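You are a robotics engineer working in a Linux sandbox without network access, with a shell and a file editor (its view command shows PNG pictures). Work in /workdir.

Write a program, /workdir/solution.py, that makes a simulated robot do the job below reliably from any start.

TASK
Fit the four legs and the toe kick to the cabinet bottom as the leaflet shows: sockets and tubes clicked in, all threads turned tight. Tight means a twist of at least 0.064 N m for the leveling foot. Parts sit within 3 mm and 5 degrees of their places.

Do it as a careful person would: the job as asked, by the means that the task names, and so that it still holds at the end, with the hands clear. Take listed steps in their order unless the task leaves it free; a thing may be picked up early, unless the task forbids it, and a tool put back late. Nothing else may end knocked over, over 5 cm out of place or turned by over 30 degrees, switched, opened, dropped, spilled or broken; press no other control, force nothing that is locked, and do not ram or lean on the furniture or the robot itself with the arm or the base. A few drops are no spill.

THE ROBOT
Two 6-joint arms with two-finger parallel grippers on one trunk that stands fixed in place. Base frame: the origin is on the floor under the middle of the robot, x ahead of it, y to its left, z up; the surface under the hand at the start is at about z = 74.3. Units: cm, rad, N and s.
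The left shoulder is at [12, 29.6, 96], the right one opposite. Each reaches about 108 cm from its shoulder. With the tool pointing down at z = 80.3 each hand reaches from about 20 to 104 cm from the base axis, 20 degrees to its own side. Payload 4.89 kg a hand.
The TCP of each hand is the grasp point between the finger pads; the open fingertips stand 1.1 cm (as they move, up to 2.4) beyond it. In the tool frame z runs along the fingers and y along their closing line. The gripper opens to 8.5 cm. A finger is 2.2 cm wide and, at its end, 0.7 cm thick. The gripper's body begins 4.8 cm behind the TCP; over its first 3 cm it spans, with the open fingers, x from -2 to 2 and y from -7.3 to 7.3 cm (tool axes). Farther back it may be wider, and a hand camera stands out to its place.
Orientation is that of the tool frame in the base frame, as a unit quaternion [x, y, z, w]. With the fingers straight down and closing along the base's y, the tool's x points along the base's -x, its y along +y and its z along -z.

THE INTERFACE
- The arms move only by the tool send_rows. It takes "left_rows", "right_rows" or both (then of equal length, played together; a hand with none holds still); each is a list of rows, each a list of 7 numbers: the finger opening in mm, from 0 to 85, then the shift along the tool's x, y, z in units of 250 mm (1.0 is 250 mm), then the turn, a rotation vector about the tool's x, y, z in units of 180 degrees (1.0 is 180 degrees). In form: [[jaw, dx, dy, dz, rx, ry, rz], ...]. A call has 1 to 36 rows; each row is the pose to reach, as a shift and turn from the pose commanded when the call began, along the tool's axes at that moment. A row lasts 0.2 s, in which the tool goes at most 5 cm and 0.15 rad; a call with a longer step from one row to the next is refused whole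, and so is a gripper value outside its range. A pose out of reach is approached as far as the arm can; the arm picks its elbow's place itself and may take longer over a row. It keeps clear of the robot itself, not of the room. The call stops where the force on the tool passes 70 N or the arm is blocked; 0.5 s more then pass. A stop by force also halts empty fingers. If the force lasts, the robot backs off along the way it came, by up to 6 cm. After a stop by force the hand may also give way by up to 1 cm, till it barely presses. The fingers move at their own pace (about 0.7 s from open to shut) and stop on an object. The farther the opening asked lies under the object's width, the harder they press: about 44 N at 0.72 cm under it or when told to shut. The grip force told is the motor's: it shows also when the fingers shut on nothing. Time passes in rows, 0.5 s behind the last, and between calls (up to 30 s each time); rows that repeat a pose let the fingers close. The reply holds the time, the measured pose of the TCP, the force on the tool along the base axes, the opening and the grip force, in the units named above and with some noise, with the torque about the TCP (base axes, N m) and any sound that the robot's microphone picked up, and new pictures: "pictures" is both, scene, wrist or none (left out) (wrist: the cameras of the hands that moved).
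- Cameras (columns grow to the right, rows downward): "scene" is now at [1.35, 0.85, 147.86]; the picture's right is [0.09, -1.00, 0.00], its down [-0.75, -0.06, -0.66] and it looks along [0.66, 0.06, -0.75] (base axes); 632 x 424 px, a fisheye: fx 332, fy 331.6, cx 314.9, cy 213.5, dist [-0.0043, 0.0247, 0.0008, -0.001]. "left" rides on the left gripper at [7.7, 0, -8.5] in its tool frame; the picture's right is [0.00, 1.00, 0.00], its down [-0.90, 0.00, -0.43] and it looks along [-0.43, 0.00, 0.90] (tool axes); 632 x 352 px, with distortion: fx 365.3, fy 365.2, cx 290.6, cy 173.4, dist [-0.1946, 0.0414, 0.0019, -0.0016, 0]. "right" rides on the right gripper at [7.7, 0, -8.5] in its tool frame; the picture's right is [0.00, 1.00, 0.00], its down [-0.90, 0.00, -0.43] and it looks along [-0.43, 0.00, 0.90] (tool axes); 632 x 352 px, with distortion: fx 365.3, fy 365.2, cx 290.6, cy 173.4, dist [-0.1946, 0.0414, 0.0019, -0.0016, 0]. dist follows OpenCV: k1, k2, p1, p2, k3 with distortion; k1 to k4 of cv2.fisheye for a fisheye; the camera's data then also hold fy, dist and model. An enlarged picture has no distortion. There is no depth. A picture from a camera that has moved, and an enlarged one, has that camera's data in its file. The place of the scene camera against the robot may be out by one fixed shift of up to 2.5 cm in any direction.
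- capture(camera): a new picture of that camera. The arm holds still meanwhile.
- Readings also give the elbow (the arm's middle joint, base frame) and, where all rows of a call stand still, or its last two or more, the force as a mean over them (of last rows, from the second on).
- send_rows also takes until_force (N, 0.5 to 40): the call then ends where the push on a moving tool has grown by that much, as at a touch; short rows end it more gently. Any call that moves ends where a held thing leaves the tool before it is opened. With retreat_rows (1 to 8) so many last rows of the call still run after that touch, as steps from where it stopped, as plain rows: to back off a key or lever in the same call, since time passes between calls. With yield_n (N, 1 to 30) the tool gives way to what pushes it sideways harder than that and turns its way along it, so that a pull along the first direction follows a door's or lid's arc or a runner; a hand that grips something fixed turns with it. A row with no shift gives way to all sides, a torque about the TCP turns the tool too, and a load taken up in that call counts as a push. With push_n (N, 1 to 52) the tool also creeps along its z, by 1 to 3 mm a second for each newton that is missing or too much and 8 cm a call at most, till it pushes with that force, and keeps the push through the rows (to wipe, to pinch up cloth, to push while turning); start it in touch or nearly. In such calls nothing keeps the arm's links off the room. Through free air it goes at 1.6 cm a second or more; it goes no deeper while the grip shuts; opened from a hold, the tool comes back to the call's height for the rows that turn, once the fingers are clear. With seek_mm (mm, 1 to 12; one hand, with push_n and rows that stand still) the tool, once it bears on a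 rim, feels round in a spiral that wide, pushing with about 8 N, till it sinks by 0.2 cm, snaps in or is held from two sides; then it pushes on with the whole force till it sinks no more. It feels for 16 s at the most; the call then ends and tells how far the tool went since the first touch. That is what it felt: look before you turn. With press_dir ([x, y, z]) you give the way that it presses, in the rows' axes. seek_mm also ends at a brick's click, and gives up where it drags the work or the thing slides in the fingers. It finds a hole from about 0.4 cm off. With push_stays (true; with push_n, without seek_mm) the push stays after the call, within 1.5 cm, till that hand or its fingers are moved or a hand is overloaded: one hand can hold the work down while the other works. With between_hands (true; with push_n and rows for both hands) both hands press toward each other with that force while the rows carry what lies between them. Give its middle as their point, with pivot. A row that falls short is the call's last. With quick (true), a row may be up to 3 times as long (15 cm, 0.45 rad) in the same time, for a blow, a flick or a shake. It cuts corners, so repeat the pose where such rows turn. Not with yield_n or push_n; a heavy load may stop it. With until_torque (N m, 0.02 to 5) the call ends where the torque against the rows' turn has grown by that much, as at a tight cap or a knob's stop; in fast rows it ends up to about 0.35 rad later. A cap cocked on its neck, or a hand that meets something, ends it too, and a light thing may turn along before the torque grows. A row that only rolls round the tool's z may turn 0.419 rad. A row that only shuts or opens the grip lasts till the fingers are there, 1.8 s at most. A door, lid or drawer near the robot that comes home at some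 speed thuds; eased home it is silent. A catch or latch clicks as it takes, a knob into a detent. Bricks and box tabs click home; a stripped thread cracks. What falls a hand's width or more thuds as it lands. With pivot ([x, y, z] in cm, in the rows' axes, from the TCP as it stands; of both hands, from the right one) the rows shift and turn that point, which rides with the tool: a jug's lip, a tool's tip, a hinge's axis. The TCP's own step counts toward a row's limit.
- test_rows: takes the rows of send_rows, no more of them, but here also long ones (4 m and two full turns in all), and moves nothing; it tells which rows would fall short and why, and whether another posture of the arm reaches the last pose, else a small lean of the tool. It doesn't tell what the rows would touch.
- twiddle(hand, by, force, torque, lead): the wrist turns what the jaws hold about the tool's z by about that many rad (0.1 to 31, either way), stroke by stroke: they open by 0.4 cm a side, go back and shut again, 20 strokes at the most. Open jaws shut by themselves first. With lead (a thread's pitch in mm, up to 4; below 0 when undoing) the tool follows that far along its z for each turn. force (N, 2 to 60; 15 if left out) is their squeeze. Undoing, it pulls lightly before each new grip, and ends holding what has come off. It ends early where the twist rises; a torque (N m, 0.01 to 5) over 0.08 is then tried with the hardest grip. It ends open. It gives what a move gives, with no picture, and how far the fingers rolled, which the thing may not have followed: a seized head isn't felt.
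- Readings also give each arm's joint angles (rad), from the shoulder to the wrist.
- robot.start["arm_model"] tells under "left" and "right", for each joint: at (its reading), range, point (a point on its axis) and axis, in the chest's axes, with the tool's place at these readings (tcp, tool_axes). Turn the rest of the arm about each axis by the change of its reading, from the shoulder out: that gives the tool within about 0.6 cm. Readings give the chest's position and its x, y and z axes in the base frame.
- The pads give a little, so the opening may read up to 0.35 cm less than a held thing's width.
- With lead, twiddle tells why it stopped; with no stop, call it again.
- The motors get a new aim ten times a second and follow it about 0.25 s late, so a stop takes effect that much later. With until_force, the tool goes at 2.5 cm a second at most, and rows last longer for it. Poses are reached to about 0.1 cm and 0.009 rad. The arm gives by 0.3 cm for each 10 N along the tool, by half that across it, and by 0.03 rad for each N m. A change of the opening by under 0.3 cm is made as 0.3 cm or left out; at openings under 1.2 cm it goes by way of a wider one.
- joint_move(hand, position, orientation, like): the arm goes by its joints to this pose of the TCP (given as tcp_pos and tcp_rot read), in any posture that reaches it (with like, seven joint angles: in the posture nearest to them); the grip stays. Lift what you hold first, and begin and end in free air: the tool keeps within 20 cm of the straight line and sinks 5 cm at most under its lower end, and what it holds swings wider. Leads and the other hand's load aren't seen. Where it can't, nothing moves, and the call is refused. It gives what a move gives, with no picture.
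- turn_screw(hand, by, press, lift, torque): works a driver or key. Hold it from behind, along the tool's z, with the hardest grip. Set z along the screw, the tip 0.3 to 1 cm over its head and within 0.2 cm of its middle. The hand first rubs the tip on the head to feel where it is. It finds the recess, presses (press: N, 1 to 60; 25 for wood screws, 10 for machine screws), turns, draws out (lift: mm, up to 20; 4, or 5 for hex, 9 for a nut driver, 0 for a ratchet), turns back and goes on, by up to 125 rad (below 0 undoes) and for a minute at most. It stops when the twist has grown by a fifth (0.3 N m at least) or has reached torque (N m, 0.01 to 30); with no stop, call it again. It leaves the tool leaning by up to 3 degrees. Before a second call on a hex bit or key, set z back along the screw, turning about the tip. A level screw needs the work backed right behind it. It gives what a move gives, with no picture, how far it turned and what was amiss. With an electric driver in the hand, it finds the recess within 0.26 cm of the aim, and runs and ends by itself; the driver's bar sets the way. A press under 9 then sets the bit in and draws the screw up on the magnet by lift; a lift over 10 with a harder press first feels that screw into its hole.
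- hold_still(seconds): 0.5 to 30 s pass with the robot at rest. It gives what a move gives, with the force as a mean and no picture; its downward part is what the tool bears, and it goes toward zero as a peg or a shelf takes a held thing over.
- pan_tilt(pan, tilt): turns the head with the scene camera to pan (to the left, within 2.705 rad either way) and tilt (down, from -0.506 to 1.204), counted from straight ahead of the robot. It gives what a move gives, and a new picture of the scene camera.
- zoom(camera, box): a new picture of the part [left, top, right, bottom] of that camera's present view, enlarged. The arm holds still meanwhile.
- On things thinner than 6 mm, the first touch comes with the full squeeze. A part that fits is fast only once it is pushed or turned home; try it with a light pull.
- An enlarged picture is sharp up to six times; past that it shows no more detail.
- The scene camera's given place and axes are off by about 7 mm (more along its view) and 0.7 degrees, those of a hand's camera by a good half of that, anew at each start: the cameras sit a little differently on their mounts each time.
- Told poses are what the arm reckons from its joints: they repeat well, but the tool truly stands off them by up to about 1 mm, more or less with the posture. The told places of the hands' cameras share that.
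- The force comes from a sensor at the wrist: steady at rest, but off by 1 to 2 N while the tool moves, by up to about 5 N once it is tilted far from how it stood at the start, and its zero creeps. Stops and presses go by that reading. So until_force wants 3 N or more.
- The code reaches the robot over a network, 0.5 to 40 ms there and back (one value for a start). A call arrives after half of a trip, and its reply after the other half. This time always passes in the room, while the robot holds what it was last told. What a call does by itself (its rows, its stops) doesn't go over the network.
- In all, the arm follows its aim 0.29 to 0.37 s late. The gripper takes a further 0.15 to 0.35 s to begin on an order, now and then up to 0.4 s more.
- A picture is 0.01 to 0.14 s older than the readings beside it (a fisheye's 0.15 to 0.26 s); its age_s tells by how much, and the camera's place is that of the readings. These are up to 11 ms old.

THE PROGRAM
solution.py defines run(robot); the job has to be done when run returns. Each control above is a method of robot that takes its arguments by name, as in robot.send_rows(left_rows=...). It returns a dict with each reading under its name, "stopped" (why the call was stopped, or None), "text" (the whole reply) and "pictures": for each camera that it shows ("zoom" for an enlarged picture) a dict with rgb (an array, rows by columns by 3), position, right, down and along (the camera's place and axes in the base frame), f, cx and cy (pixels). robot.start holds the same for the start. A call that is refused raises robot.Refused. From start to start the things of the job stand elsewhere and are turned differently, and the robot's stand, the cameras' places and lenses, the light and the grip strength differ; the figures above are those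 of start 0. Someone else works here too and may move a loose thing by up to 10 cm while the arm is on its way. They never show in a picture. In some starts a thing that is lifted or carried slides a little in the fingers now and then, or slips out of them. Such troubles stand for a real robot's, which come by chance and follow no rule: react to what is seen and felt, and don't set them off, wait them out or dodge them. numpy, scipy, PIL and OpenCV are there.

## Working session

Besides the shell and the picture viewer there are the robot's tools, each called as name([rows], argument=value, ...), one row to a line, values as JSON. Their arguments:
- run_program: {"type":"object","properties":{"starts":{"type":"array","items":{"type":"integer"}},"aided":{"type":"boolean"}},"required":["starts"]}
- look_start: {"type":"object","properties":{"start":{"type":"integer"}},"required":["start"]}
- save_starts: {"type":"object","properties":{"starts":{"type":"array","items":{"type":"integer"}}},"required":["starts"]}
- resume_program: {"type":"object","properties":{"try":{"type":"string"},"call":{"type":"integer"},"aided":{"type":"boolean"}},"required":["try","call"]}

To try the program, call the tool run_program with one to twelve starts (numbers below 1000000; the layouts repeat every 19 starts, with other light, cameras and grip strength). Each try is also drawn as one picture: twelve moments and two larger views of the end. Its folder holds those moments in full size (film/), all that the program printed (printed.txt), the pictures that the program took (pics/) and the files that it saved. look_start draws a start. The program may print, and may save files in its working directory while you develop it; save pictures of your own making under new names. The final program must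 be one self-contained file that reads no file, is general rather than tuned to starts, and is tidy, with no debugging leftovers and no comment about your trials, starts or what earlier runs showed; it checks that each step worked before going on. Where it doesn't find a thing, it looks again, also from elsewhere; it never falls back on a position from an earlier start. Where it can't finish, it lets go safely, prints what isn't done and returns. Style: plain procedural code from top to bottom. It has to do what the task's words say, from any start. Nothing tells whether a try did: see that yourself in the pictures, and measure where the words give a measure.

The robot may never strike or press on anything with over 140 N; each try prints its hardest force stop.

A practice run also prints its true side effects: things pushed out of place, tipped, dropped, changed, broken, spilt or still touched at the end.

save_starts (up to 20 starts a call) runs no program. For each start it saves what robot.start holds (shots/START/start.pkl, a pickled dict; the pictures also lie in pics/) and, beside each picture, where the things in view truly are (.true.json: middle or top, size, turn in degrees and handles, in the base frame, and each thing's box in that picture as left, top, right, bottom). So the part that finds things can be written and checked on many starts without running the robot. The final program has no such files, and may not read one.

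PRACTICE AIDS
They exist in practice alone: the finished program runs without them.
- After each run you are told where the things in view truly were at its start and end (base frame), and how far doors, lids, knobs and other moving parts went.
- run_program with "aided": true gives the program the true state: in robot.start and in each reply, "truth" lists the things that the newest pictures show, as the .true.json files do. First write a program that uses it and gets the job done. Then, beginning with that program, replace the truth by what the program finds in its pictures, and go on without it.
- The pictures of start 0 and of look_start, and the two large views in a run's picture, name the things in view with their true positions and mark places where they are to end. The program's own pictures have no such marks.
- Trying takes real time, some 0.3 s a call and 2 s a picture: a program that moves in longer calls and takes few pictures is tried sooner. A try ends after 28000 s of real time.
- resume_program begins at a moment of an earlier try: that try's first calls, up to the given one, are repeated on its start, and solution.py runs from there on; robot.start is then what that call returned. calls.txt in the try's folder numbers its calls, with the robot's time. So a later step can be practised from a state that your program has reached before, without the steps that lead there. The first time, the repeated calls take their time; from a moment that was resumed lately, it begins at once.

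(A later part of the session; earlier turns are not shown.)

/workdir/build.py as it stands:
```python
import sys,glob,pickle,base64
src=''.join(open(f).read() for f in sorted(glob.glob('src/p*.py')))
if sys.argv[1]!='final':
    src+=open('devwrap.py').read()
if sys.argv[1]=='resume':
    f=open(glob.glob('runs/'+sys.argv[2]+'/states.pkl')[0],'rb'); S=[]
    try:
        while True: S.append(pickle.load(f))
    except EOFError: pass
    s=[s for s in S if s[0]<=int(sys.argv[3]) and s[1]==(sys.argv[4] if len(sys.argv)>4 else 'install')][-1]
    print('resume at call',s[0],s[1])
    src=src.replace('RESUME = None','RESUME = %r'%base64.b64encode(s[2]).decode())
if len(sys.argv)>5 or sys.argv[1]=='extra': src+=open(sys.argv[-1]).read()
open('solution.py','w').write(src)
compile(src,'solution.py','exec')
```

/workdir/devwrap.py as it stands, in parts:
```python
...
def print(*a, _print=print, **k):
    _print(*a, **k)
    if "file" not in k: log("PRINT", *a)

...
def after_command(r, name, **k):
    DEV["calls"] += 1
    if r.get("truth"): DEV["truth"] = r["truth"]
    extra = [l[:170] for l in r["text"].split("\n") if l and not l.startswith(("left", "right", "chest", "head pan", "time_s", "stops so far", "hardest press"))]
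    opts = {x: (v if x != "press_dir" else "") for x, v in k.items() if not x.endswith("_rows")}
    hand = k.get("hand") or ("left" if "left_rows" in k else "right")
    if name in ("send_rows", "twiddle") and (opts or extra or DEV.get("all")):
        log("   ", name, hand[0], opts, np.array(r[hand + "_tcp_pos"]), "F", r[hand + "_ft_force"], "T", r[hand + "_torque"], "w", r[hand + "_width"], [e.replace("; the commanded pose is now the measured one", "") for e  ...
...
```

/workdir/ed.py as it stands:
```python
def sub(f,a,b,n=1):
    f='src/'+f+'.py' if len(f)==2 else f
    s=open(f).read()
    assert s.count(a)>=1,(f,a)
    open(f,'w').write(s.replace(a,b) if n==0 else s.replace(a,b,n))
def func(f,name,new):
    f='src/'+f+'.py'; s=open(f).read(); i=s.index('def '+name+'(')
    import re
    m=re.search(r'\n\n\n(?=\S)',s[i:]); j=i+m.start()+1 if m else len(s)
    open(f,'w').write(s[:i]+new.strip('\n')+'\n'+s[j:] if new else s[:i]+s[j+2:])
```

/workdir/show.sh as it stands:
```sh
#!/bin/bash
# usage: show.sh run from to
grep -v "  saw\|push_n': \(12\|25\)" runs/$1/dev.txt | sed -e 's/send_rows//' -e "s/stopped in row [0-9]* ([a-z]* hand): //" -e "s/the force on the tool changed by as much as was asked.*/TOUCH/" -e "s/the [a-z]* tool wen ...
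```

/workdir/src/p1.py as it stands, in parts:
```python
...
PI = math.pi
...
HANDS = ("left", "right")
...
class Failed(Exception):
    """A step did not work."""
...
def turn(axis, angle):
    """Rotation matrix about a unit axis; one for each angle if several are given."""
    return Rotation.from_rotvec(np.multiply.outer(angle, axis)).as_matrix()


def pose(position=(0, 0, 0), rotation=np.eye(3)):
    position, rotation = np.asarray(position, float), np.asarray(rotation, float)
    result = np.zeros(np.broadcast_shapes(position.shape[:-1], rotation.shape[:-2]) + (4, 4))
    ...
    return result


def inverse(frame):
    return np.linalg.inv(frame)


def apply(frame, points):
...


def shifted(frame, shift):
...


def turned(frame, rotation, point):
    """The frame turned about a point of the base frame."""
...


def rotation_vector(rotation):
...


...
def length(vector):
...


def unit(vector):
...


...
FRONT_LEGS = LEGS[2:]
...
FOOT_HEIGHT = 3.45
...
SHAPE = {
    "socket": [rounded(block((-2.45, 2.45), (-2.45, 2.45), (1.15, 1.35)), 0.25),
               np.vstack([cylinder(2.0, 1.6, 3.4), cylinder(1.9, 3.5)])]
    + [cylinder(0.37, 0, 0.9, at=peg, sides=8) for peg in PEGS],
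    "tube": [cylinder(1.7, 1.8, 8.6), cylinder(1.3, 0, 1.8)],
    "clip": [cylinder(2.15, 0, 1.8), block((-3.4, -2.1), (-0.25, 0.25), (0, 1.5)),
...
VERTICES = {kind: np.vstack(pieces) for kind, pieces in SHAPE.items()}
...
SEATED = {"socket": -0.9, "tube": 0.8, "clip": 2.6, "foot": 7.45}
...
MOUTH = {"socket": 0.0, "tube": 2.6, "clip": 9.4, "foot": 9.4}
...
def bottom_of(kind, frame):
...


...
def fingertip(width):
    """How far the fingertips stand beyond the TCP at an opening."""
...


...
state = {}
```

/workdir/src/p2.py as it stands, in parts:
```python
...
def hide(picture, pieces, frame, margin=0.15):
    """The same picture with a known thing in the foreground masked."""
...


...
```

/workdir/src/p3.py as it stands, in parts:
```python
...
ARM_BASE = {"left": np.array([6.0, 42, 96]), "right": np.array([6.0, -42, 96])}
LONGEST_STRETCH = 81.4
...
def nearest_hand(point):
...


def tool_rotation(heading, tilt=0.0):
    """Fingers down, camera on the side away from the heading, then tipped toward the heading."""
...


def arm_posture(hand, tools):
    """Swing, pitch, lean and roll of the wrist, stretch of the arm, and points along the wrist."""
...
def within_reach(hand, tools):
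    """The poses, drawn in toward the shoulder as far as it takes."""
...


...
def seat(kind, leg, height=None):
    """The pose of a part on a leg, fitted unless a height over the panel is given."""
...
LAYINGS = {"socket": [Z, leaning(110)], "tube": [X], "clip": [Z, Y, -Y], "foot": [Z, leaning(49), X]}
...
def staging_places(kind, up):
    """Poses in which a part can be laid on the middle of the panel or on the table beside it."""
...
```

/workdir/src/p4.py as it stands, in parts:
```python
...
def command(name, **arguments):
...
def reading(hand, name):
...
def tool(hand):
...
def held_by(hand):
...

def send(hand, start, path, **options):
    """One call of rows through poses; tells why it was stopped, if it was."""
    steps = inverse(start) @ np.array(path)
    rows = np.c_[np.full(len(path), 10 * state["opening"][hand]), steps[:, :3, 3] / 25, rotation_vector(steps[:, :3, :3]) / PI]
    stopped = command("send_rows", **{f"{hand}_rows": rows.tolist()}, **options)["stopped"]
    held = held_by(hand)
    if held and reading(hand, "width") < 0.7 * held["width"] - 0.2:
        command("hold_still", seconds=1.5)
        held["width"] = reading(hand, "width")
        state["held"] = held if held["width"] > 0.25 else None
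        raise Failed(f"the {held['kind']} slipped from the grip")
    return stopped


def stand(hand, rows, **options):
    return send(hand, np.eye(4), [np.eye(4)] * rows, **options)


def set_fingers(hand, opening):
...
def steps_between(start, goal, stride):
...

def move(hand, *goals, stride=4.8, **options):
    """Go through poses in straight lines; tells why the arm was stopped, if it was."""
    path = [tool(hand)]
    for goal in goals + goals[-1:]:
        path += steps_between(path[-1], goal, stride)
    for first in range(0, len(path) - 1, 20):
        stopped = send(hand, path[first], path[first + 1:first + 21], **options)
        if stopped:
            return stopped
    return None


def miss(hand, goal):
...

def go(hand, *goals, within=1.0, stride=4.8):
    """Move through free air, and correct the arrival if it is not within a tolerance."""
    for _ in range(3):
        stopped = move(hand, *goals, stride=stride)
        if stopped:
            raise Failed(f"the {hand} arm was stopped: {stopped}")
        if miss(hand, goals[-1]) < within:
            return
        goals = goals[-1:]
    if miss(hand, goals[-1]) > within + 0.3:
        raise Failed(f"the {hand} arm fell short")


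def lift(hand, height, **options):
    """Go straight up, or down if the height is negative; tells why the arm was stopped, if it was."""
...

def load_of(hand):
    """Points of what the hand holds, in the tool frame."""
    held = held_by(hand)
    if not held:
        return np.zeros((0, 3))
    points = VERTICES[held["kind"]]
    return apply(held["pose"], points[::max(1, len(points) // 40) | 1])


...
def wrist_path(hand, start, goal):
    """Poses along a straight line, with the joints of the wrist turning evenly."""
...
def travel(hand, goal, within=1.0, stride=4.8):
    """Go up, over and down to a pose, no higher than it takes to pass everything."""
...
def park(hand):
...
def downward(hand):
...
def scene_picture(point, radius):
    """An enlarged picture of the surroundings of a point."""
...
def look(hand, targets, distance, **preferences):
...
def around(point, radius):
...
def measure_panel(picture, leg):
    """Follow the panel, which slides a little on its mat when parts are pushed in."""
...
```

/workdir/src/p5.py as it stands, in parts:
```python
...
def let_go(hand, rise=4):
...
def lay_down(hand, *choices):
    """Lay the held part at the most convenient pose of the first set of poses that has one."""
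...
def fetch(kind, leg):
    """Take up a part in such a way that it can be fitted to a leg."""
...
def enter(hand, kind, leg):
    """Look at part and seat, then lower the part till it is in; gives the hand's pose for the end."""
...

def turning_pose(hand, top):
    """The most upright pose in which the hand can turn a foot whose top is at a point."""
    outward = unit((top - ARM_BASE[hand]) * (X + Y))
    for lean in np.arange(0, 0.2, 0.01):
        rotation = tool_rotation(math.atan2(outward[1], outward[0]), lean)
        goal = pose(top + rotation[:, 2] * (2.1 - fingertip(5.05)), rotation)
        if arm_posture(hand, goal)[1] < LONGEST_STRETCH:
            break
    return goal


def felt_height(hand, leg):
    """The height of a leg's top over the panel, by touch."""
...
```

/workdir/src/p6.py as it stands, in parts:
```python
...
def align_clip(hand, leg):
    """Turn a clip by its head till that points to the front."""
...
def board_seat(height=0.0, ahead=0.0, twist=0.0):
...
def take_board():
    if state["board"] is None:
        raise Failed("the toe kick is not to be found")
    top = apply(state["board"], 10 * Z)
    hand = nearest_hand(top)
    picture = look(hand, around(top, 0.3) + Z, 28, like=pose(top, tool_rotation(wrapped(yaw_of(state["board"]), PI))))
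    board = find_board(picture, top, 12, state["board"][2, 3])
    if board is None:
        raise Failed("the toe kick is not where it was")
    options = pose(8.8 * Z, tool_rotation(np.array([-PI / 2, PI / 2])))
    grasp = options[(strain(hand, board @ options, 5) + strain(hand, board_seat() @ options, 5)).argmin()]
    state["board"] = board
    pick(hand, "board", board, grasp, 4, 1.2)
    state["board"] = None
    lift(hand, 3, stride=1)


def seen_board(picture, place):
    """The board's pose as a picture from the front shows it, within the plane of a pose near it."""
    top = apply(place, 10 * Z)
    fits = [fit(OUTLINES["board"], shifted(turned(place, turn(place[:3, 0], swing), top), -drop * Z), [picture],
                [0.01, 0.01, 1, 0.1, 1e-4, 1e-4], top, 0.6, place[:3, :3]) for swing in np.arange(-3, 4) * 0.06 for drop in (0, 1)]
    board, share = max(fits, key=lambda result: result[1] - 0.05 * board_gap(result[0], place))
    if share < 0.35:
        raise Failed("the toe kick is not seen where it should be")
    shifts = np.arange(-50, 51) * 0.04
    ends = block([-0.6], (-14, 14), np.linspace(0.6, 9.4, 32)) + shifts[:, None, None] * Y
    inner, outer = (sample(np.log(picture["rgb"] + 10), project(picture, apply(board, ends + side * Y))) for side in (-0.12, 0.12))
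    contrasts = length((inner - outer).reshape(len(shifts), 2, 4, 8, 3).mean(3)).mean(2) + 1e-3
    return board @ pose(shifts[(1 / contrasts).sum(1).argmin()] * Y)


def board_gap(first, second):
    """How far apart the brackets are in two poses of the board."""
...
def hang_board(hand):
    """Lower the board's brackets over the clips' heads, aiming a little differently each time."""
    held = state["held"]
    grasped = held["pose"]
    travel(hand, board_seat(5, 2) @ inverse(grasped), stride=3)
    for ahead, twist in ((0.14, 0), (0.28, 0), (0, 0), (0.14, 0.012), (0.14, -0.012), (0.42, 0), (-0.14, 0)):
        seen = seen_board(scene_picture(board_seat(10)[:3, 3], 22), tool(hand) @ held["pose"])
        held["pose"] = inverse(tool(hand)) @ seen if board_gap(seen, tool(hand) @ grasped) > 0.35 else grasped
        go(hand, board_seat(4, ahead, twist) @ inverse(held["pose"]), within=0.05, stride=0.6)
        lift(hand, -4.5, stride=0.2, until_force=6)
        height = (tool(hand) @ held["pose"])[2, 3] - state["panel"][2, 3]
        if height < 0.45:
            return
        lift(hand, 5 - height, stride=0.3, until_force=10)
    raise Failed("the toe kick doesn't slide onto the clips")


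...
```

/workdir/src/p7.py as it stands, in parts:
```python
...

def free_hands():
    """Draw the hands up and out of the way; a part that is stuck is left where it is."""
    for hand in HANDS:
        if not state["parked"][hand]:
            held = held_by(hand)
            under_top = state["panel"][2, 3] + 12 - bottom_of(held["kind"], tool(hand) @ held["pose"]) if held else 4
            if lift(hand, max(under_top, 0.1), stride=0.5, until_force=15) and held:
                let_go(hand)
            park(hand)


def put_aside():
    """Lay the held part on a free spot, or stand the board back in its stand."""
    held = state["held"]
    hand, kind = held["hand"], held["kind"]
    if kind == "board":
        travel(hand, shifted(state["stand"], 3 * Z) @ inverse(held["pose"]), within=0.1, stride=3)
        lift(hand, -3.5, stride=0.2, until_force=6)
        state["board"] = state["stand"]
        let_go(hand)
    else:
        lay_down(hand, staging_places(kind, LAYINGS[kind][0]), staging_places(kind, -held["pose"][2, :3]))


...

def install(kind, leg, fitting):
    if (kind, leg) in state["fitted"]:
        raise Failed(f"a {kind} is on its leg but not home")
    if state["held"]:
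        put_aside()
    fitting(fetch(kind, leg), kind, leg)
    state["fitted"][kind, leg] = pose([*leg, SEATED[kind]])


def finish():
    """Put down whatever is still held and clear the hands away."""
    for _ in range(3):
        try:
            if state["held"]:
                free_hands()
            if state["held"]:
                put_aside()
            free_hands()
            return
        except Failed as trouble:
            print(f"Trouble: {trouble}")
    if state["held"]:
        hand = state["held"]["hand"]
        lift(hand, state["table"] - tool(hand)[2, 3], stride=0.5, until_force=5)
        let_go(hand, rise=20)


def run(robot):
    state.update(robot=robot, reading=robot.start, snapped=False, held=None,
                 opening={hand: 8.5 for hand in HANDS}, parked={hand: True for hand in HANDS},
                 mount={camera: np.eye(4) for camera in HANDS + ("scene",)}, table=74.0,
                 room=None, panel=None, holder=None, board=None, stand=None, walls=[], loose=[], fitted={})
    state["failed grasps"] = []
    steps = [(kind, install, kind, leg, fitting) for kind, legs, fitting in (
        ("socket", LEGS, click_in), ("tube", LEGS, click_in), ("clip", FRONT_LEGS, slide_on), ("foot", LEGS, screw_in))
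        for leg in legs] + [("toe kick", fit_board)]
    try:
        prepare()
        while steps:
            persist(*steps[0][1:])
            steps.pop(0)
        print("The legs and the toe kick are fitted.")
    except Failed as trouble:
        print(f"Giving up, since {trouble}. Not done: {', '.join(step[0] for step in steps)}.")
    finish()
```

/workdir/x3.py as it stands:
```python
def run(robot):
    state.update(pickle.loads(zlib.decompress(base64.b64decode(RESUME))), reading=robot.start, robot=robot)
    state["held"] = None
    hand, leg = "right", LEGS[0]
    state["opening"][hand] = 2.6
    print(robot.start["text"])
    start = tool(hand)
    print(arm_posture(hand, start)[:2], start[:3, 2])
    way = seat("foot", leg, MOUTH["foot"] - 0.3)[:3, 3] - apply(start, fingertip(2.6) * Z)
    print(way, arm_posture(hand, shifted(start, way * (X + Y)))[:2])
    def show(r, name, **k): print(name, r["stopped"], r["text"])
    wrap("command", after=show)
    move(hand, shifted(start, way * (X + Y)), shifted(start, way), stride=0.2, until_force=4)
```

resume_program(try="021_start26", call=252, aided=true)

```text
start 26: the program ran to its end; ended at 640 s after 2 calls; force stops 0; side effects: none; picture: runs/022_start26/film.png
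truly, at the start (base frame, cm): toe kick clip middle [76.8, -46.0, 75.2], turned 175.0 degrees; toe kick clip middle [85.5, -34.1, 75.2], turned -164.0 degrees; toe kick board middle [91.4, -31.5, 79.5], turned -90.0 degrees; leg socket middle [73.9, 22.9, 75.8], turned 50.0 degrees; leg tube middle [85.5, 30.5, 75.7], turned 17.0 degrees; leveling foot middle [63.8, -20.6, 75.7], turned -30.0 degrees; leg socket middle [75.2, 31.9, 75.8], turned -105.0 degrees; leg tube middle [84.7, 22.9, 75.7], turned -157.0 degrees; leveling foot middle [85.2, -26.0, 75.7], turned -164.0 degrees; leg socket middle [85.7, 39.6, 75.8], turned -27.0 degrees; leg tube middle [104.6, 23.2, 75.7], turned 119.0 degrees; leveling foot middle [71.0, -18.0, 75.7], turned -175.0 degrees; leg socket middle [100.6, 47.8, 75.8], turned 168.0 degrees; leg tube middle [68.9, 44.2, 75.7], turned -128.0 degrees; leveling foot middle [64.3, -35.9, 76.5], turned 138.0 degrees; cabinet bottom panel middle [81.5, 1.0, 75.2], turned -90.0 degrees
truly, at the end (base frame, cm): toe kick clip middle [75.2, -8.8, 79.9], turned -93.0 degrees; toe kick clip middle [75.6, 10.8, 79.9], turned -94.0 degrees; toe kick board middle [91.4, -31.5, 79.5], turned -90.0 degrees; leg socket middle [76.5, 10.8, 77.0], turned -1.0 degrees; leg tube middle [90.5, -9.1, 81.2], turned 158.0 degrees; leveling foot middle [90.5, -9.1, 85.3], turned 165.0 degrees; leg socket middle [90.5, -9.1, 77.0], turned 179.0 degrees; leg tube middle [90.9, 10.5, 81.2], turned 154.0 degrees; leveling foot middle [85.2, -26.0, 75.7], turned -164.0 degrees; leg socket middle [90.9, 10.5, 77.0], turned -91.0 degrees; leg tube middle [76.5, 10.8, 81.2], turned -141.0 degrees; leveling foot middle [71.0, -18.0, 75.7], turned -175.0 degrees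; leg socket middle [76.1, -8.8, 77.0], turned 89.0 degrees; leg tube middle [76.1, -8.8, 81.2], turned 133.0 degrees; cabinet bottom panel middle [81.5, 0.9, 75.2], turned -91.0 degrees; leaflet middle [111.2, -9.0, 87.3], turned -98.0 degrees
73, -0.377]
left_elbow: [-8.19, 35.6, 135.61]
right_tcp_pos: [89.95, -9.32, 90.77]
right_tcp_rot: [0.399, 0.917, 0.001, 0.001]
right_ft_force: [0.3, -0.8, -0.5]
right_mean force: [0.35, -0.75, -0.55]
right_torque: [0.12, 0.04, 0.01]
right_width: 2.6
right_gripper_force: 0.0
right_joint angles: [0.222, 1.236, 0.0, 0.208, 1.445, 1.571, 1.042]
right_elbow: [45.01, -32.5, 110.02]
right joints allow a turn about the tool's z of: [1.92, -4.014]
chest position: [0.01, -0.0, 96.0]
chest axes: [[1.0, 0.0, 0.0], [0.0, 1.0, 0.0], [0.0, 0.0, 1.0]]
head pan, tilt: [-0.014, 0.731]
(array([ 0.22,  0.  ,  0.  , -1.04]), np.float64(81.25391300157615)) [ 0.  0. -1.]
[ 0.8   0.55 -3.22] (array([ 0.23,  0.  ,  0.  , -1.05]), np.float64(82.18228570429244))
send_rows None time_s: 638.2
left_tcp_pos: [41.8, 41.81, 117.95]
left_tcp_rot: [0.0, 1.0, 0.002, 0.001]
left_ft_force: [-0.2, 0.3, -0.5]
left_torque: [-0.05, -0.03, 0.01]
left_width: 4.99
left_gripper_force: 0.1
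left_joint angles: [-0.377, -0.374, 0.0, 1.777, 1.405, 1.573, -0.377]
left_elbow: [-8.19, 35.6, 135.61]
right_tcp_pos: [90.41, -8.94, 90.72]
right_tcp_rot: [0.399, 0.917, 0.002, 0.003]
right_ft_force: [0.1, -0.6, -0.6]
right_torque: [0.1, 0.0, 0.03]
right_width: 2.6
right_gripper_force: 0.0
right_joint angles: [0.225, 1.321, 0.0, 0.035, 1.363, 1.571, 1.045]
right_elbow: [46.0, -32.12, 106.51]
right hand out of reach, approached as far as the arm can: row 5 (row 5: joint 3 at its end (1 is at the shoulder); short by 0.4 cm and 0.0 rad)
right joints allow a turn about the tool's z of: [1.92, -4.014]
chest position: [0.01, -0.0, 96.0]
chest axes: [[1.0, 0.0, 0.0], [0.0, 1.0, 0.0], [0.0, 0.0, 1.0]]
head pan, tilt: [-0.014, 0.731]
send_rows None time_s: 639.5
left_tcp_pos: [41.8, 41.81, 117.95]
left_tcp_rot: [0.0, 1.0, 0.002, 0.001]
left_ft_force: [-0.2, 0.2, -0.6]
left_torque: [-0.04, -0.03, 0.01]
left_width: 4.99
left_gripper_force: 0.0
left_joint angles: [-0.377, -0.374, 0.0, 1.777, 1.405, 1.573, -0.377]
left_elbow: [-8.19, 35.6, 135.61]
right_tcp_pos: [90.43, -9.04, 90.43]
right_tcp_rot: [0.399, 0.917, 0.002, 0.003]
right_ft_force: [-0.1, -0.5, -0.4]
right_torque: [0.08, -0.02, 0.02]
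right_width: 2.6
right_gripper_force: 0.1
right_joint angles: [0.223, 1.3, 0.0, 0.086, 1.391, 1.571, 1.044]
right_elbow: [45.79, -32.22, 107.38]
right joints allow a turn about the tool's z of: [1.92, -4.014]
chest position: [0.01, -0.0, 96.0]
chest axes: [[1.0, 0.0, 0.0], [0.0, 1.0, 0.0], [0.0, 0.0, 1.0]]
head pan, tilt: [-0.014, 0.731]
```

```bash
cd /workdir && cp -r src tmp/src_021 && cat > e8.py <<'E'
from ed import *
func('p4','send','''def send(hand, start, path, **options):
    """One call of rows through poses, with a check that what the hand held is still there."""
    steps = inverse(start) @ np.array(path)
    rows = np.c_[np.full(len(path), 10 * state["opening"][hand]), steps[:, :3, 3] / 25, rotation_vector(steps[:, :3, :3]) / PI]
    reply = command("send_rows", **{f"{hand}_rows": rows.tolist()}, **options)
    held = held_by(hand)
    if held and ("left the tool" in reply["text"] or reading(hand, "width") < 0.7 * held["width"] - 0.2):
        command("hold_still", seconds=1.5)
        held["width"] = reading(hand, "width")
        state["held"] = held if held["width"] > 0.25 else None
        raise Failed(f"the {held['kind']} slipped from the grip")
    return reply
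''')
func('p4','stand','''def stand(hand, rows, **options):
    send(hand, np.eye(4), [np.eye(4)] * rows, **options)
''')
func('p4','move','''def move(hand, *goals, stride=4.8, **options):
    """Go through poses in straight lines, as far as the arm reaches; tells why it was stopped, if it was."""
    path = [tool(hand)]
    for goal in goals + goals[-1:]:
        path += steps_between(path[-1], goal, stride)
    for first in range(0, len(path) - 1, 20):
        reply = send(hand, path[first], path[first + 1:first + 21], **options)
        if reply["stopped"] or "out of reach" in reply["text"]:
            break
    return reply["stopped"]
''')
func('p4','go','''def go(hand, *goals, within=1.0, stride=4.8):
    """Move through free air, and go on from where the arm ended till it is within a tolerance."""
    for _ in range(4):
        stopped = move(hand, *goals, stride=stride)
        if stopped:
            raise Failed(f"the {hand} arm was stopped: {stopped}")
        if miss(hand, goals[-1]) < within:
            return
        goals = goals[miss(hand, np.array(goals)).argmin() + 1:] or goals[-1:]
    if miss(hand, goals[-1]) > within + 0.3:
        raise Failed(f"the {hand} arm fell short")
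''')
func('p4','load_of','''def load_of(hand):
    """Points of what the hand holds, in the tool frame, with room for the board to slide down."""
    held = held_by(hand)
    if not held:
        return np.zeros((0, 3))
    points = VERTICES[held["kind"]]
    return apply(held["pose"], points[::max(1, len(points) // 40) | 1]) + 3 * (held["kind"] == "board") * Z
''')
sub('p5','move(hand, shifted(start, way * (X + Y)), shifted(start, way), stride=0.2, until_force=4)',
 'move(hand, within_reach(hand, shifted(start, way * (X + Y))), shifted(start, way), stride=0.2, until_force=4)')
func('p5','turning_pose','''def turning_pose(hand, leg):
    """The most upright pose in which the hand can turn the foot that stands in a leg."""
    top = apply(state["panel"] @ state["fitted"]["foot", leg], FOOT_HEIGHT * Z)
    outward = unit((top - ARM_BASE[hand]) * (X + Y))
    for lean in np.arange(0, 0.2, 0.01):
        rotation = tool_rotation(math.atan2(outward[1], outward[0]), lean)
        goal = pose(top + rotation[:, 2] * (2.1 - fingertip(5.05)), rotation)
        if arm_posture(hand, goal)[1] < LONGEST_STRETCH:
            break
    return goal
''')
func('p5','screw_in','''def tighten(hand, leg):
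    """Turn a foot that the open fingers are at till it is tight and all the way down."""
    for attempt in range(3):
        goal = turning_pose(hand, leg)
        go(hand, *wrist_path(hand, tool(hand), goal), goal, within=0.08, stride=1)
        if attempt:
            command("twiddle", hand=hand, by=-2, torque=0.2, lead=-4)
        tight = any("rose to the torque" in command("twiddle", hand=hand, by=25, torque=0.11, lead=4)["text"] for _ in range(3))
        state["opening"][hand] = reading(hand, "width")
        height = felt_height(hand, leg) - FOOT_HEIGHT
        if tight and abs(height - SEATED["foot"]) < 0.3:
            return
        if height < SEATED["foot"] - 0.8:
            del state["fitted"]["foot", leg]
            raise Failed("the foot fell out of the tube")
        state["fitted"]["foot", leg] = pose([*leg, min(height, MOUTH["foot"])])
        set_fingers(hand, 6.7)
    raise Failed("the foot doesn't come tight")


def screw_in(hand, kind, leg):
    """Start the foot in its thread, then tighten it."""
    enter(hand, kind, leg)
    start, foot = tool(hand), tool(hand) @ state["held"]["pose"]
    send(hand, start, [turned(start, turn(Z, -angle), foot[:3, 3]) for angle in np.arange(1, 8) * 0.14],
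         push_n=4, press_dir=downward(hand))
    state["fitted"][kind, leg] = pose((inverse(state["panel"]) @ tool(hand) @ state["held"]["pose"])[:3, 3])
    let_go(hand, rise=0)
    tighten(hand, leg)


def tighten_again(leg):
    """Come back to a foot that stands in its leg but is not home."""
    top = seat("foot", leg, MOUTH["foot"] + 1.5)[:3, 3]
    hand = nearest_hand(top)
    measure_panel(look(hand, around(top, 2), 25, without=(None, leg)), leg)
    travel(hand, within_reach(hand, shifted(turning_pose(hand, leg), 3.5 * Z)))
    tighten(hand, leg)
''')
sub('p6','pose(8.8 * Z, tool_rotation','pose(7.6 * Z, tool_rotation')
sub('p6','''    lift(hand, 3, stride=1)
''','''    lift(hand, 3, stride=1)
    return hand
''')
sub('p6','for drop in (0, 1)]','for drop in range(5)]')
sub('p6','board_seat(5, 2) @ inverse(grasped)','board_seat(7, 2) @ inverse(grasped)')
func('p6','fit_board','''def stand_board(hand):
    """Put the board back in its stand."""
    travel(hand, shifted(state["stand"], 7 * Z) @ inverse(state["held"]["pose"]), within=0.1, stride=3)
    lift(hand, -7.5, stride=0.3, until_force=6)
    state["board"] = state["stand"]
    let_go(hand)


def fit_board():
    if state["board"] is not None and length(state["board"][:3, 3] - board_seat()[:3, 3]) < 5:
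        stand_board(take_board())
    for leg in FRONT_LEGS:
        align_clip("right", leg)
    hand = take_board()
    hang_board(hand)
    let_go(hand, rise=6)
    state["board"] = board_seat()
    park(hand)
    picture = scene_picture(board_seat(5)[:3, 3], 22)
    measure_panel(hide(picture, SHAPE["board"], board_seat(), 0.5), (0, 0))
    if board_gap(seen_board(picture, board_seat()), board_seat()) > 0.42:
        raise Failed("the toe kick didn't stay in its place")
''')
func('p7','put_aside','''def put_aside(hand, kind):
    """Lay the held thing on a free spot; one that is stuck is left where it is."""
    frame = tool(hand) @ state["held"]["pose"]
    if lift(hand, max(state["panel"][2, 3] + 12 - bottom_of(kind, frame), 0.1), stride=0.5, until_force=15):
        let_go(hand)
    elif kind == "board":
        stand_board(hand)
    else:
        lay_down(hand, staging_places(kind, LAYINGS[kind][0]), staging_places(kind, -state["held"]["pose"][2, :3]))


def free_hands():
    """Put down what is held, and draw the hands up and out of the way."""
    if state["held"]:
        put_aside(state["held"]["hand"], state["held"]["kind"])
    for hand in HANDS:
        if not state["parked"][hand]:
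            lift(hand, 4, stride=0.5, until_force=15)
            park(hand)
''')
s=open('src/p7.py').read()
a=s.index('def free_hands'); b=s.index('def put_aside'); open('src/p7.py','w').write(s[:a]+s[b:])
func('p7','install','''def install(kind, leg, fitting):
    if (kind, leg) in state["fitted"]:
        tighten_again(leg)
    else:
        fitting(fetch(kind, leg), kind, leg)
    state["fitted"][kind, leg] = pose([*leg, SEATED[kind]])
''')
func('p7','finish','''def finish():
    """Clear the hands away; a thing that can't be put aside is lowered where it is."""
    for _ in range(3):
        try:
            return free_hands()
        except Failed as trouble:
            print(f"Trouble: {trouble}")
    if state["held"]:
        hand = state["held"]["hand"]
        lift(hand, state["table"] - tool(hand)[2, 3], stride=0.5, until_force=5)
        let_go(hand, rise=20)
''')
E
python3 e8.py && cat src/p7.py | head -50 && sed -i 's/if l and not l.startswith(("left", "right", "chest"/if l and ("out of reach" in l or "short" in l or not l.startswith(("left", "right", "chest"/; s/"stops so far", "hardest press"))\]/"stops so far", "hardest press")))]/' devwrap.py && grep -n "out of reach" devwrap.py && python3 build.py dev
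```

```text
# ---------------------------------------------------------------- the job

def put_aside(hand, kind):
    """Lay the held thing on a free spot; one that is stuck is left where it is."""
    frame = tool(hand) @ state["held"]["pose"]
    if lift(hand, max(state["panel"][2, 3] + 12 - bottom_of(kind, frame), 0.1), stride=0.5, until_force=15):
        let_go(hand)
    elif kind == "board":
        stand_board(hand)
    else:
        lay_down(hand, staging_places(kind, LAYINGS[kind][0]), staging_places(kind, -state["held"]["pose"][2, :3]))


def free_hands():
    """Put down what is held, and draw the hands up and out of the way."""
    if state["held"]:
        put_aside(state["held"]["hand"], state["held"]["kind"])
    for hand in HANDS:
        if not state["parked"][hand]:
            lift(hand, 4, stride=0.5, until_force=15)
            park(hand)


def persist(step, *arguments):
    """Do a step; after a mishap look at everything anew and try it again."""
    for attempt in range(6):
        try:
            if attempt:
                free_hands()
                survey()
            return step(*arguments)
        except Failed as trouble:
            print(f"Trouble: {trouble}")
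    raise Failed("a step failed six times")


def install(kind, leg, fitting):
    if (kind, leg) in state["fitted"]:
        tighten_again(leg)
    else:
        fitting(fetch(kind, leg), kind, leg)
    state["fitted"][kind, leg] = pose([*leg, SEATED[kind]])


def finish():
    """Clear the hands away; a thing that can't be put aside is lowered where it is."""
    for _ in range(3):
        try:
39:    extra = [l[:170] for l in r["text"].split("\n") if l and ("out of reach" in l or "short" in l or not l.startswith(("left", "right", "chest", "head pan", "time_s", "stops so far", "hardest press")))]
```

```bash
cd /workdir && python3 build.py resume 021_start1 425
```

```text
resume at call 425 install
```

resume_program(try="021_start1", call=425, aided=true)

```text
start 1: the program ran to its end; ended at 1357 s after 24 calls; force stops 0; side effects: none; picture: runs/023_start1/film.png
truly, at the start (base frame, cm): toe kick clip middle [60.3, -34.5, 75.2], turned 168.0 degrees; toe kick clip middle [74.0, -38.9, 75.2], turned -94.0 degrees; toe kick board middle [81.4, -21.5, 79.5], turned -90.0 degrees; leg socket middle [67.0, 34.5, 75.8], turned 85.0 degrees; leg tube middle [51.8, 22.3, 75.7], turned 145.0 degrees; leveling foot middle [52.9, -3.2, 75.7], turned 10.0 degrees; leg socket middle [55.9, 48.2, 75.8], turned 15.0 degrees; leg tube middle [78.7, 44.4, 75.7], turned -78.0 degrees; leveling foot middle [56.2, -25.6, 75.7], turned -8.0 degrees; leg socket middle [64.3, 46.9, 75.8], turned 82.0 degrees; leg tube middle [65.5, 62.5, 75.7], turned -177.0 degrees; leveling foot middle [90.7, -16.3, 75.7], turned 30.0 degrees; leg socket middle [78.4, 57.1, 75.8], turned -162.0 degrees; leg tube middle [93.7, 47.8, 75.7], turned -165.0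 degrees; leveling foot middle [75.0, -11.6, 75.7], turned -1.0 degrees; cabinet bottom panel middle [71.5, 11.0, 75.2], turned -90.0 degrees
truly, at the end (base frame, cm): toe kick clip middle [65.8, 21.0, 79.9], turned -94.0 degrees; toe kick clip middle [65.3, 1.4, 79.9], turned -92.0 degrees; toe kick board middle [62.3, 11.4, 81.1], turned -92.0 degrees; leg socket middle [66.1, 1.4, 77.0], turned 88.0 degrees; leg tube middle [81.1, 20.6, 81.2], turned -149.0 degrees; leveling foot middle [80.5, 1.0, 85.3], turned -158.0 degrees; leg socket middle [66.7, 21.0, 77.0], turned -2.0 degrees; leg tube middle [80.5, 1.0, 81.2], turned 148.0 degrees; leveling foot middle [66.7, 21.0, 85.3], turned -128.0 degrees; leg socket middle [80.5, 1.0, 77.0], turned -2.0 degrees; leg tube middle [66.1, 1.4, 81.2], turned 145.0 degrees; leveling foot middle [66.1, 1.4, 85.3], turned -127.0 degrees; leg socket middle [81.1, 20.6, 77.0], turned 178.0 degrees; leg tube middle [66.7, 21.0, 81.2], turned -179.0 degrees; leveling foot middle [81.1, 20.6, 85.3], turned -160.0 degrees
The legs and the toe kick are fitted.
END calls 24 time 1356.8 cpu 2 fitted 14
```

```bash
cd /workdir && ./show.sh 023_start1 0 100; python3 build.py resume 021_start26 240
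```

```text
[0 t1309] ======== board
[2 t1312] panel share 0.53 moved [-0.03 0.05 -0. ] -0.0121 [71.69 10.91 75.16] err[ 0.09 -0.19 -0.04] tilt0/0 yaw-1.9/-92.0
[2 t1312] clip angle 0.007 [65.36 1.31 79.81] err[ 0.06 -0.09 -0.09] tilt0/0 yaw-1.5/-91.0
[4 t1315] panel share 0.52 moved [-0.01 -0.01 -0. ] 0.0021 [71.67 10.9 75.16] err[ 0.07 -0.2 -0.04] tilt0/0 yaw-1.8/-92.0
[4 t1315] clip angle -0.061 [65.98 20.93 79.81] err[ 0.28 -0.07 -0.09] tilt0/0 yaw-5.3/-95.0
[8 t1327] r {'until_force': 7} [ 80.94 -21.52 81.99] F [-0.5, 0.4, -0.1] T [-0.05, -0.12, 0.04] w 3.96 []
[9 t1329] picked [ 80.92 -21.52 81.99] w 1.2
[13 t1338] board seen [-0. -0.15 -2.16] 0.002 gap 2.18 [59.67 11.03 86.07] err[-0.53 -0.17 -0.03] tilt0/0 yaw-1.6/-92.0
[18 t1347] r {'until_force': 6} [61.79 11.39 85.81] F [-0.5, -0.1, -2.4] T [0.0, -0.11, 0.07] w 1.2 []
[19 t1349] r {'until_force': 6} [61.78 11.37 85.78] F [-0.3, 0.3, -1.9] T [-0.13, -0.09, 0.06] w 1.2 ["TOUCH
[19 t1349] let go at [-9.89 0.31 0.01]
[24 t1357] panel share 0.58 moved [-0.05 -0.03 -0. ] 0.0003 [71.63 10.87 75.16] tilt0
[24 t1357] board seen [-0. -0. -0.02] -0.000 gap 0.02 [61.8 11.17 81.04] err[-0.5 -0.23 -0.06] tilt0/0 yaw-1.8/-92.0
[24 t1357] PRINT The legs and the toe kick are fitted.
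[24 t1357] PRINT END calls 24 time 1356.8 cpu 2 fitted 14
resume at call 232 install
```

resume_program(try="021_start26", call=232, aided=true)

```text
start 26: the program ran to its end; ended at 1218 s after 154 calls; force stops 0; side effects: none; picture: runs/024_start26/film.png
truly, at the start (base frame, cm): toe kick clip middle [76.8, -46.0, 75.2], turned 175.0 degrees; toe kick clip middle [85.5, -34.1, 75.2], turned -164.0 degrees; toe kick board middle [91.4, -31.5, 79.5], turned -90.0 degrees; leg socket middle [73.9, 22.9, 75.8], turned 50.0 degrees; leg tube middle [85.5, 30.5, 75.7], turned 17.0 degrees; leveling foot middle [63.8, -20.6, 75.7], turned -30.0 degrees; leg socket middle [75.2, 31.9, 75.8], turned -105.0 degrees; leg tube middle [84.7, 22.9, 75.7], turned -157.0 degrees; leveling foot middle [85.2, -26.0, 75.7], turned -164.0 degrees; leg socket middle [85.7, 39.6, 75.8], turned -27.0 degrees; leg tube middle [104.6, 23.2, 75.7], turned 119.0 degrees; leveling foot middle [71.0, -18.0, 75.7], turned -175.0 degrees; leg socket middle [100.6, 47.8, 75.8], turned 168.0 degrees; leg tube middle [68.9, 44.2, 75.7], turned -128.0 degrees; leveling foot middle [64.3, -35.9, 76.5], turned 138.0 degrees; cabinet bottom panel middle [81.5, 1.0, 75.2], turned -90.0 degrees
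truly, at the end (base frame, cm): toe kick clip middle [74.2, -8.4, 79.9], turned -94.0 degrees; toe kick clip middle [75.4, 11.2, 79.9], turned -94.0 degrees; toe kick board middle [71.5, 1.7, 81.1], turned -93.0 degrees; leg socket middle [76.3, 11.1, 77.0], turned -3.0 degrees; leg tube middle [89.5, -9.3, 81.2], turned 156.0 degrees; leveling foot middle [89.5, -9.3, 85.3], turned 159.0 degrees; leg socket middle [89.5, -9.3, 77.0], turned 176.0 degrees; leg tube middle [90.7, 10.3, 81.2], turned 152.0 degrees; leveling foot middle [90.7, 10.3, 85.3], turned 51.0 degrees; leg socket middle [90.7, 10.3, 77.0], turned -94.0 degrees; leg tube middle [76.3, 11.1, 81.2], turned -143.0 degrees; leveling foot middle [76.3, 11.1, 85.3], turned -83.0 degrees; leg socket middle [75.1, -8.4, 77.0], turned 86.0 degrees; leg tube middle [75.1, -8.4, 81.2], turned 130.0 degrees; leveling foot middle [75.1, -8.4, 85.3], turned 18.0 degrees
The legs and the toe kick are fitted.
END calls 154 time 1218.2 cpu 30 fitted 14
```

```bash
cd /workdir && ./show.sh 024_start26 0 200 | grep -v "plan\|picked\|until_force': 7"
```

```text
[0 t496] ======== install foot (9.2, -9.8) cpu 0
[8 t520] held foot share 0.76 moved [-0.01 0.09 0.01] [-0. -0. 0.2] [ 88.1 -13.7 93.85] err[-0. 0.1 -0.05] tilt6/6 yaw0.1/-32.0
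[8 t520] panel share 0.89 moved [-0. 0.06 -0. ] -0.0009 [81.54 1.07 75.2 ] err[ 0.04 0.07 -0. ] tilt0/0 yaw0.0/-90.0
[13 t528] entered: off goal [-0.01 0.03 1.41]
[14 t530] r {'push_n': 4} [90.73 -8.78 88.37] F [2.4, 0.8, 3.7] T [0.09, 0.12, 0.02] w 4.99 []
[14 t530] let go at [ 9.28 -9.79 8.8 ]
[18 t609] twiddle r {'hand': 'right', 'by': 25, 'torque': 0.11, 'lead': 4} [90.79 -8.99 87.25] F [0.2, -0.8, -0.3] T [0.12, 0.02, 0.02] w 7.36 ['fingers rolled: 18.5', 'strokes: 7']
[19 t636] twiddle r {'hand': 'right', 'by': 25, 'torque': 0.11, 'lead': 4} [90.55 -9.09 87.12] F [0.4, -0.7, -0.3] T [0.12, 0.04, 0.02] w 7.36 ['fingers rolled: 2.251', 'strokes: 3', 'stopped: the twist at the 
[22 t641] r {'until_force': 4} [90.21 -8.92 89.46] F [-0.3, -0.5, 0.9] T [0.1, -0.01, 0.02] w 2.6 ["TOUCH
[23 t642] felt height 11.00
[23 t642] ======== install foot (9.2, 9.8) cpu 7
[30 t661] held foot share 1.00 moved [0.03 0.05 0.03] [-0. 0.1 2.2] [ 85.24 -25.85 80.72] err[0.04 0.05 0.02] tilt0/0 yaw3.6/-163.0
[33 t668] r {'until_force': 3.5} [83.39 0.93 79.68] F [0.0, -0.7, 0.3] T [0.11, -0.01, 0.04] w 5.04 ["TOUCH
[33 t668] let go at [ 2.02 -0.03 -0.01]
[45 t698] held foot share 0.94 moved [0.02 0.02 0.05] [ 0. -0. 0.5] [89.47 16.29 93.81] err[-0.03 -0.11 0.01] tilt8/8 yaw0.5/-129.0
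[45 t698] panel share 0.85 moved [-0.16 -0.3 -0. ] -0.0164 [81.38 0.77 75.2 ] err[-0.02 -0.13 -0. ] tilt0/0 yaw-0.9/-91.0
[48 t704] entered: off goal [0.01 0.01 1.44]
[49 t706] l {'push_n': 4} [90.71 10.41 88.46] F [-0.1, 0.3, 3.8] T [-0.04, -0.04, 0.04] w 5.08 []
[49 t706] let go at [9.34 9.64 8.85]
[55 t784] twiddle l {'hand': 'left', 'by': 25, 'torque': 0.11, 'lead': 4} [90.72 10.42 87.4 ] F [-0.6, -0.2, -0.1] T [0.01, -0.07, 0.01] w 7.36 ['fingers rolled: 18.151', 'strokes: 7']
[56 t811] twiddle l {'hand': 'left', 'by': 25, 'torque': 0.11, 'lead': 4} [90.6 10.42 87.3 ] F [-0.6, 0.2, -0.7] T [-0.02, -0.07, 0.01] w 7.36 ['fingers rolled: 2.234', 'strokes: 3', 'stopped: the twist at the 
[59 t817] l {'until_force': 4} [90.54 10.48 89.38] F [-0.5, 0.5, 0.9] T [-0.08, -0.07, 0.01] w 2.55 ["TOUCH
[60 t818] felt height 10.92
[60 t818] ======== install foot (-5.2, -9.8) cpu 17
[70 t844] held foot share 0.78 moved [-0.14 0. -0.02] [-0. 0.1 0.1] [ 64.35 -35.88 81.38] err[ 0.05 0.02 -0.12] tilt90/90 yaw-51.3/138.0
[73 t855] r {'until_force': 3.5} [73.4 0.68 79.59] F [-1.2, -2.8, 0.6] T [0.27, -0.05, 0.34] w 4.99 ["TOUCH
[73 t855] let go at [-6.93 0.1 0.01]
[82 t876] held foot share 0.98 moved [ 0. 0.14 -0.03] [-0.1 -0. 1.2] [72.35 -5.2 94.2 ] err[ 0.05 0.1 -0. ] tilt0/0 yaw1.5/-161.0
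[82 t876] panel share 0.72 moved [-0.37 0.34 -0. ] -0.0352 [81.01 1.11 75.19] err[ 0.01 0.11 -0.01] tilt0/0 yaw-2.9/-93.0
[85 t882] entered: off goal [-0.08 0.06 1.38]
[86 t884] r {'push_n': 4} [75.25 -8.52 88.37] F [1.2, -1.5, 3.2] T [0.15, 0.0, 0.04] w 4.99 []
[86 t884] let go at [-5.68 -9.51 8.78]
[89 t957] twiddle r {'hand': 'right', 'by': 25, 'torque': 0.11, 'lead': 4} [75.3 -8.49 87.29] F [0.1, -0.9, -0.5] T [0.12, 0.01, 0.03] w 7.41 ['fingers rolled: 18.5', 'strokes: 7']
[90 t985] twiddle r {'hand': 'right', 'by': 25, 'torque': 0.11, 'lead': 4} [75.27 -8.5 87.28] F [0.0, -0.5, -0.7] T [0.04, 0.0, 0.01] w 7.41 ['fingers rolled: 2.251', 'strokes: 3', 'stopped: the twist at the wr
[93 t990] r {'until_force': 4} [75.37 -8.37 89.47] F [-0.2, -0.8, 0.9] T [0.07, 0.01, 0.03] w 2.65 ["TOUCH
[94 t992] felt height 11.00
[94 t992] ======== install foot (-5.2, 9.8) cpu 25
[102 t1010] held foot share 0.84 moved [ 0.25 -0.1 -0.01] [-0. 0. -6.7] [ 70.89 -18.17 80.78] err[-0.01 -0.07 0.18] tilt49/49 yaw-87.4/-175.0
[105 t1021] r {'until_force': 3.5} [73.67 1.34 79.41] F [-1.0, -2.6, 0.8] T [0.21, -0.03, 0.3] w 4.99 ["TOUCH
[105 t1021] let go at [-6.98 0.35 0.08]
[117 t1046] held foot share 1.00 moved [0.01 0.03 0.02] [-0. -0. 0.4] [72.78 7.42 94.24] err[-0.12 -0.08 0.04] tilt1/0 yaw0.3/85.0
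[117 t1046] panel share 0.67 moved [-0.13 -0.12 0.01] -0.0033 [80.88 0.99 75.2 ] err[-0.02 -0.01 -0. ] tilt0/0 yaw-3.1/-93.0
[120 t1053] entered: off goal [ 0. -0.01 1.4 ]
[121 t1055] l {'push_n': 4} [76.16 11.09 88.38] F [-1.5, 0.6, 4.0] T [-0.01, -0.08, 0.02] w 5.08 []
[121 t1055] let go at [-4.67 10.04 8.79]
[125 t1131] twiddle l {'hand': 'left', 'by': 25, 'torque': 0.11, 'lead': 4} [76.15 11.04 87.26] F [-0.5, 0.2, -0.3] T [-0.03, -0.04, 0.01] w 7.36 ['fingers rolled: 18.151', 'strokes: 7']
[126 t1158] twiddle l {'hand': 'left', 'by': 25, 'torque': 0.11, 'lead': 4} [76.25 10.96 87.12] F [-0.8, 0.4, -0.2] T [-0.06, -0.1, 0.02] w 7.36 ['fingers rolled: 2.251', 'strokes: 3', 'stopped: the twist at th
[129 t1163] l {'until_force': 4} [76.22 11.07 89.41] F [-1.0, 0.4, 0.6] T [-0.05, -0.11, 0.0] w 2.6 ["TOUCH
[130 t1164] felt height 10.94
[130 t1164] ======== board
[133 t1174] panel share 0.56 moved [0.06 0.13 0. ] -0.0073 [80.94 1.11 75.2 ] err[ 0.04 0.11 -0. ] tilt0/0 yaw-3.5/-94.0
[133 t1174] clip angle -0.018 [74.35 -8.28 79.85] err[ 0.05 0.12 -0.05] tilt0/0 yaw-4.6/-95.0
[135 t1176] panel share 0.63 moved [ 0.01 -0.03 -0. ] -0.0003 [80.96 1.09 75.2 ] err[ 0.06 0.09 -0. ] tilt0/0 yaw-3.5/-94.0
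[135 t1176] clip angle -0.025 [75.57 11.26 79.85] err[ 0.17 0.06 -0.05] tilt0/0 yaw-5.0/-95.0
[144 t1199] board seen [ 0. -0.03 -0.16] 0.001 gap 0.17 [69.1 1.79 88. ] err[-0.5 0.09 -0.2 ] tilt0/0 yaw-3.4/-93.0
[149 t1209] r {'until_force': 6} [71.01 1.77 83.75] F [-0.5, -0.7, -2.4] T [0.1, -0.07, 0.01] w 1.2 []
[150 t1211] r {'until_force': 6} [71. 1.76 83.68] F [-0.3, -0.3, -2.7] T [0.05, -0.05, 0.02] w 1.2 ["TOUCH
[150 t1211] let go at [-9.95 0.66 0.01]
[154 t1218] panel share 0.58 moved [-0.2 -0.04 -0. ] -0.0001 [80.76 1.05 75.19] tilt0
[154 t1218] board seen [ 0. 0.04 -0.15] -0.002 gap 0.18 [70.95 1.71 80.94] err[-0.55 0.01 -0.16] tilt0/0 yaw-3.5/-93.0
[154 t1218] PRINT The legs and the toe kick are fitted.
[154 t1218] PRINT END calls 154 time 1218.2 cpu 30 fitted 14
```

```bash
cd /workdir && python3 build.py dev && cat st.py st2.py
```

```text
import re,glob,sys,numpy as np,collections
D=collections.defaultdict(list); bad=[]
for f in [x for a in sys.argv[1:] for x in glob.glob(f'runs/{a}*/dev.txt')]:
    for l in open(f):
        m=re.search(r'^\[(\d+).*saw (\w+) (\w+) ([\d.]+) s([\d.]+) \[(.*?)\](?: err\[(.*?)\])? tilt(\d+)(?:/(\d+))?',l)
        if not m: continue
        e=np.linalg.norm(np.array(m[7].split(),float)) if m[7] else -1
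        cam='scene' if m[2]=='scene' else 'hand'
        if e>2.5 or (e<0 and cam=='hand'): bad.append((f[5:-8],m[1],cam,m[3],m[4],np.array(m[6].split(),float).round().astype(int).tolist(),m[8]))
        elif e>=0: D[cam,m[3]].append((float(m[4]),e,abs(int(m[8])-int(m[9]))))
for k,v in sorted(D.items()):
    v=np.array(v); print(k,len(v),'score',np.percentile(v[:,0],[0,5,50]).round(2),'err',np.percentile(v[:,1],[50,95,100]).round(2),'tilt err>12:',(v[:,2]>12).sum())
seen=set()
for b in bad:
    key=(b[0],b[3],b[5][0]//3,b[5][1]//3)
    if key not in seen: seen.add(key); print(*b)
import re,glob,sys,numpy as np,collections
np.set_printoptions(precision=2,suppress=True,linewidth=200)
D=collections.defaultdict(lambda:collections.defaultdict(list))
vec=lambda s:np.array(s.split(),float)
for f in [x for a in sys.argv[1:] for x in glob.glob(f'runs/{a}*/dev.txt')]:
    kind=None
    for l in open(f):
        m=re.search(r'======== (?:install )?(\w+)',l)
        if m: kind=m[1]; D[kind]['n'].append(1)
        m=re.search(r'held \w+ share ([\d.]+) moved \[(.*?)\] \[(.*?)\] \[.*?\] err\[(.*?)\] tilt(\d+)/(\d+)',l)
        if m: D[kind]['share'].append(float(m[1])); D[kind]['moved'].append(vec(m[2])); D[kind]['turn'].append(vec(m[3])); D[kind]['err'].append(vec(m[4])); D[kind]['dt'].append(int(m[5])-int(m[6]))
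        m=re.search(r'off goal \[(.*?)\]',l)
        if m: D[kind]['off'].append(np.hypot(*vec(m[1])[:2]))
        if 'seek_mm' in l: D[kind]['seek'].append(1)
        m=re.search(r"push_n': (\d+).*snap",l)
        if m: D[kind]['snap'].append(int(m[1]))
        m=re.search(r'felt height ([\d.]+)',l)
        if m: D[kind]['felt'].append(float(m[1]))
for k,d in D.items():
    if not d['share']: continue
    rms=lambda x:np.sqrt(np.mean(np.square(x),0))
    print(k,'n',len(d['n']),'seeks',len(d['seek']),'share min %.2f'%min(d['share']),'moved',np.mean(d['moved'],0),rms(d['moved']),'turn',rms(d['turn']),'err',np.mean(d['err'],0),np.std(d['err'],0),'dtilt %.1f'%rms(d['dt']),'off',np.percentile(d['off'] or [0],[50,90,100]),dict(collections.Counter(d['snap'])),(min(d['felt']),max(d['felt'])) if d['felt'] else '')
```

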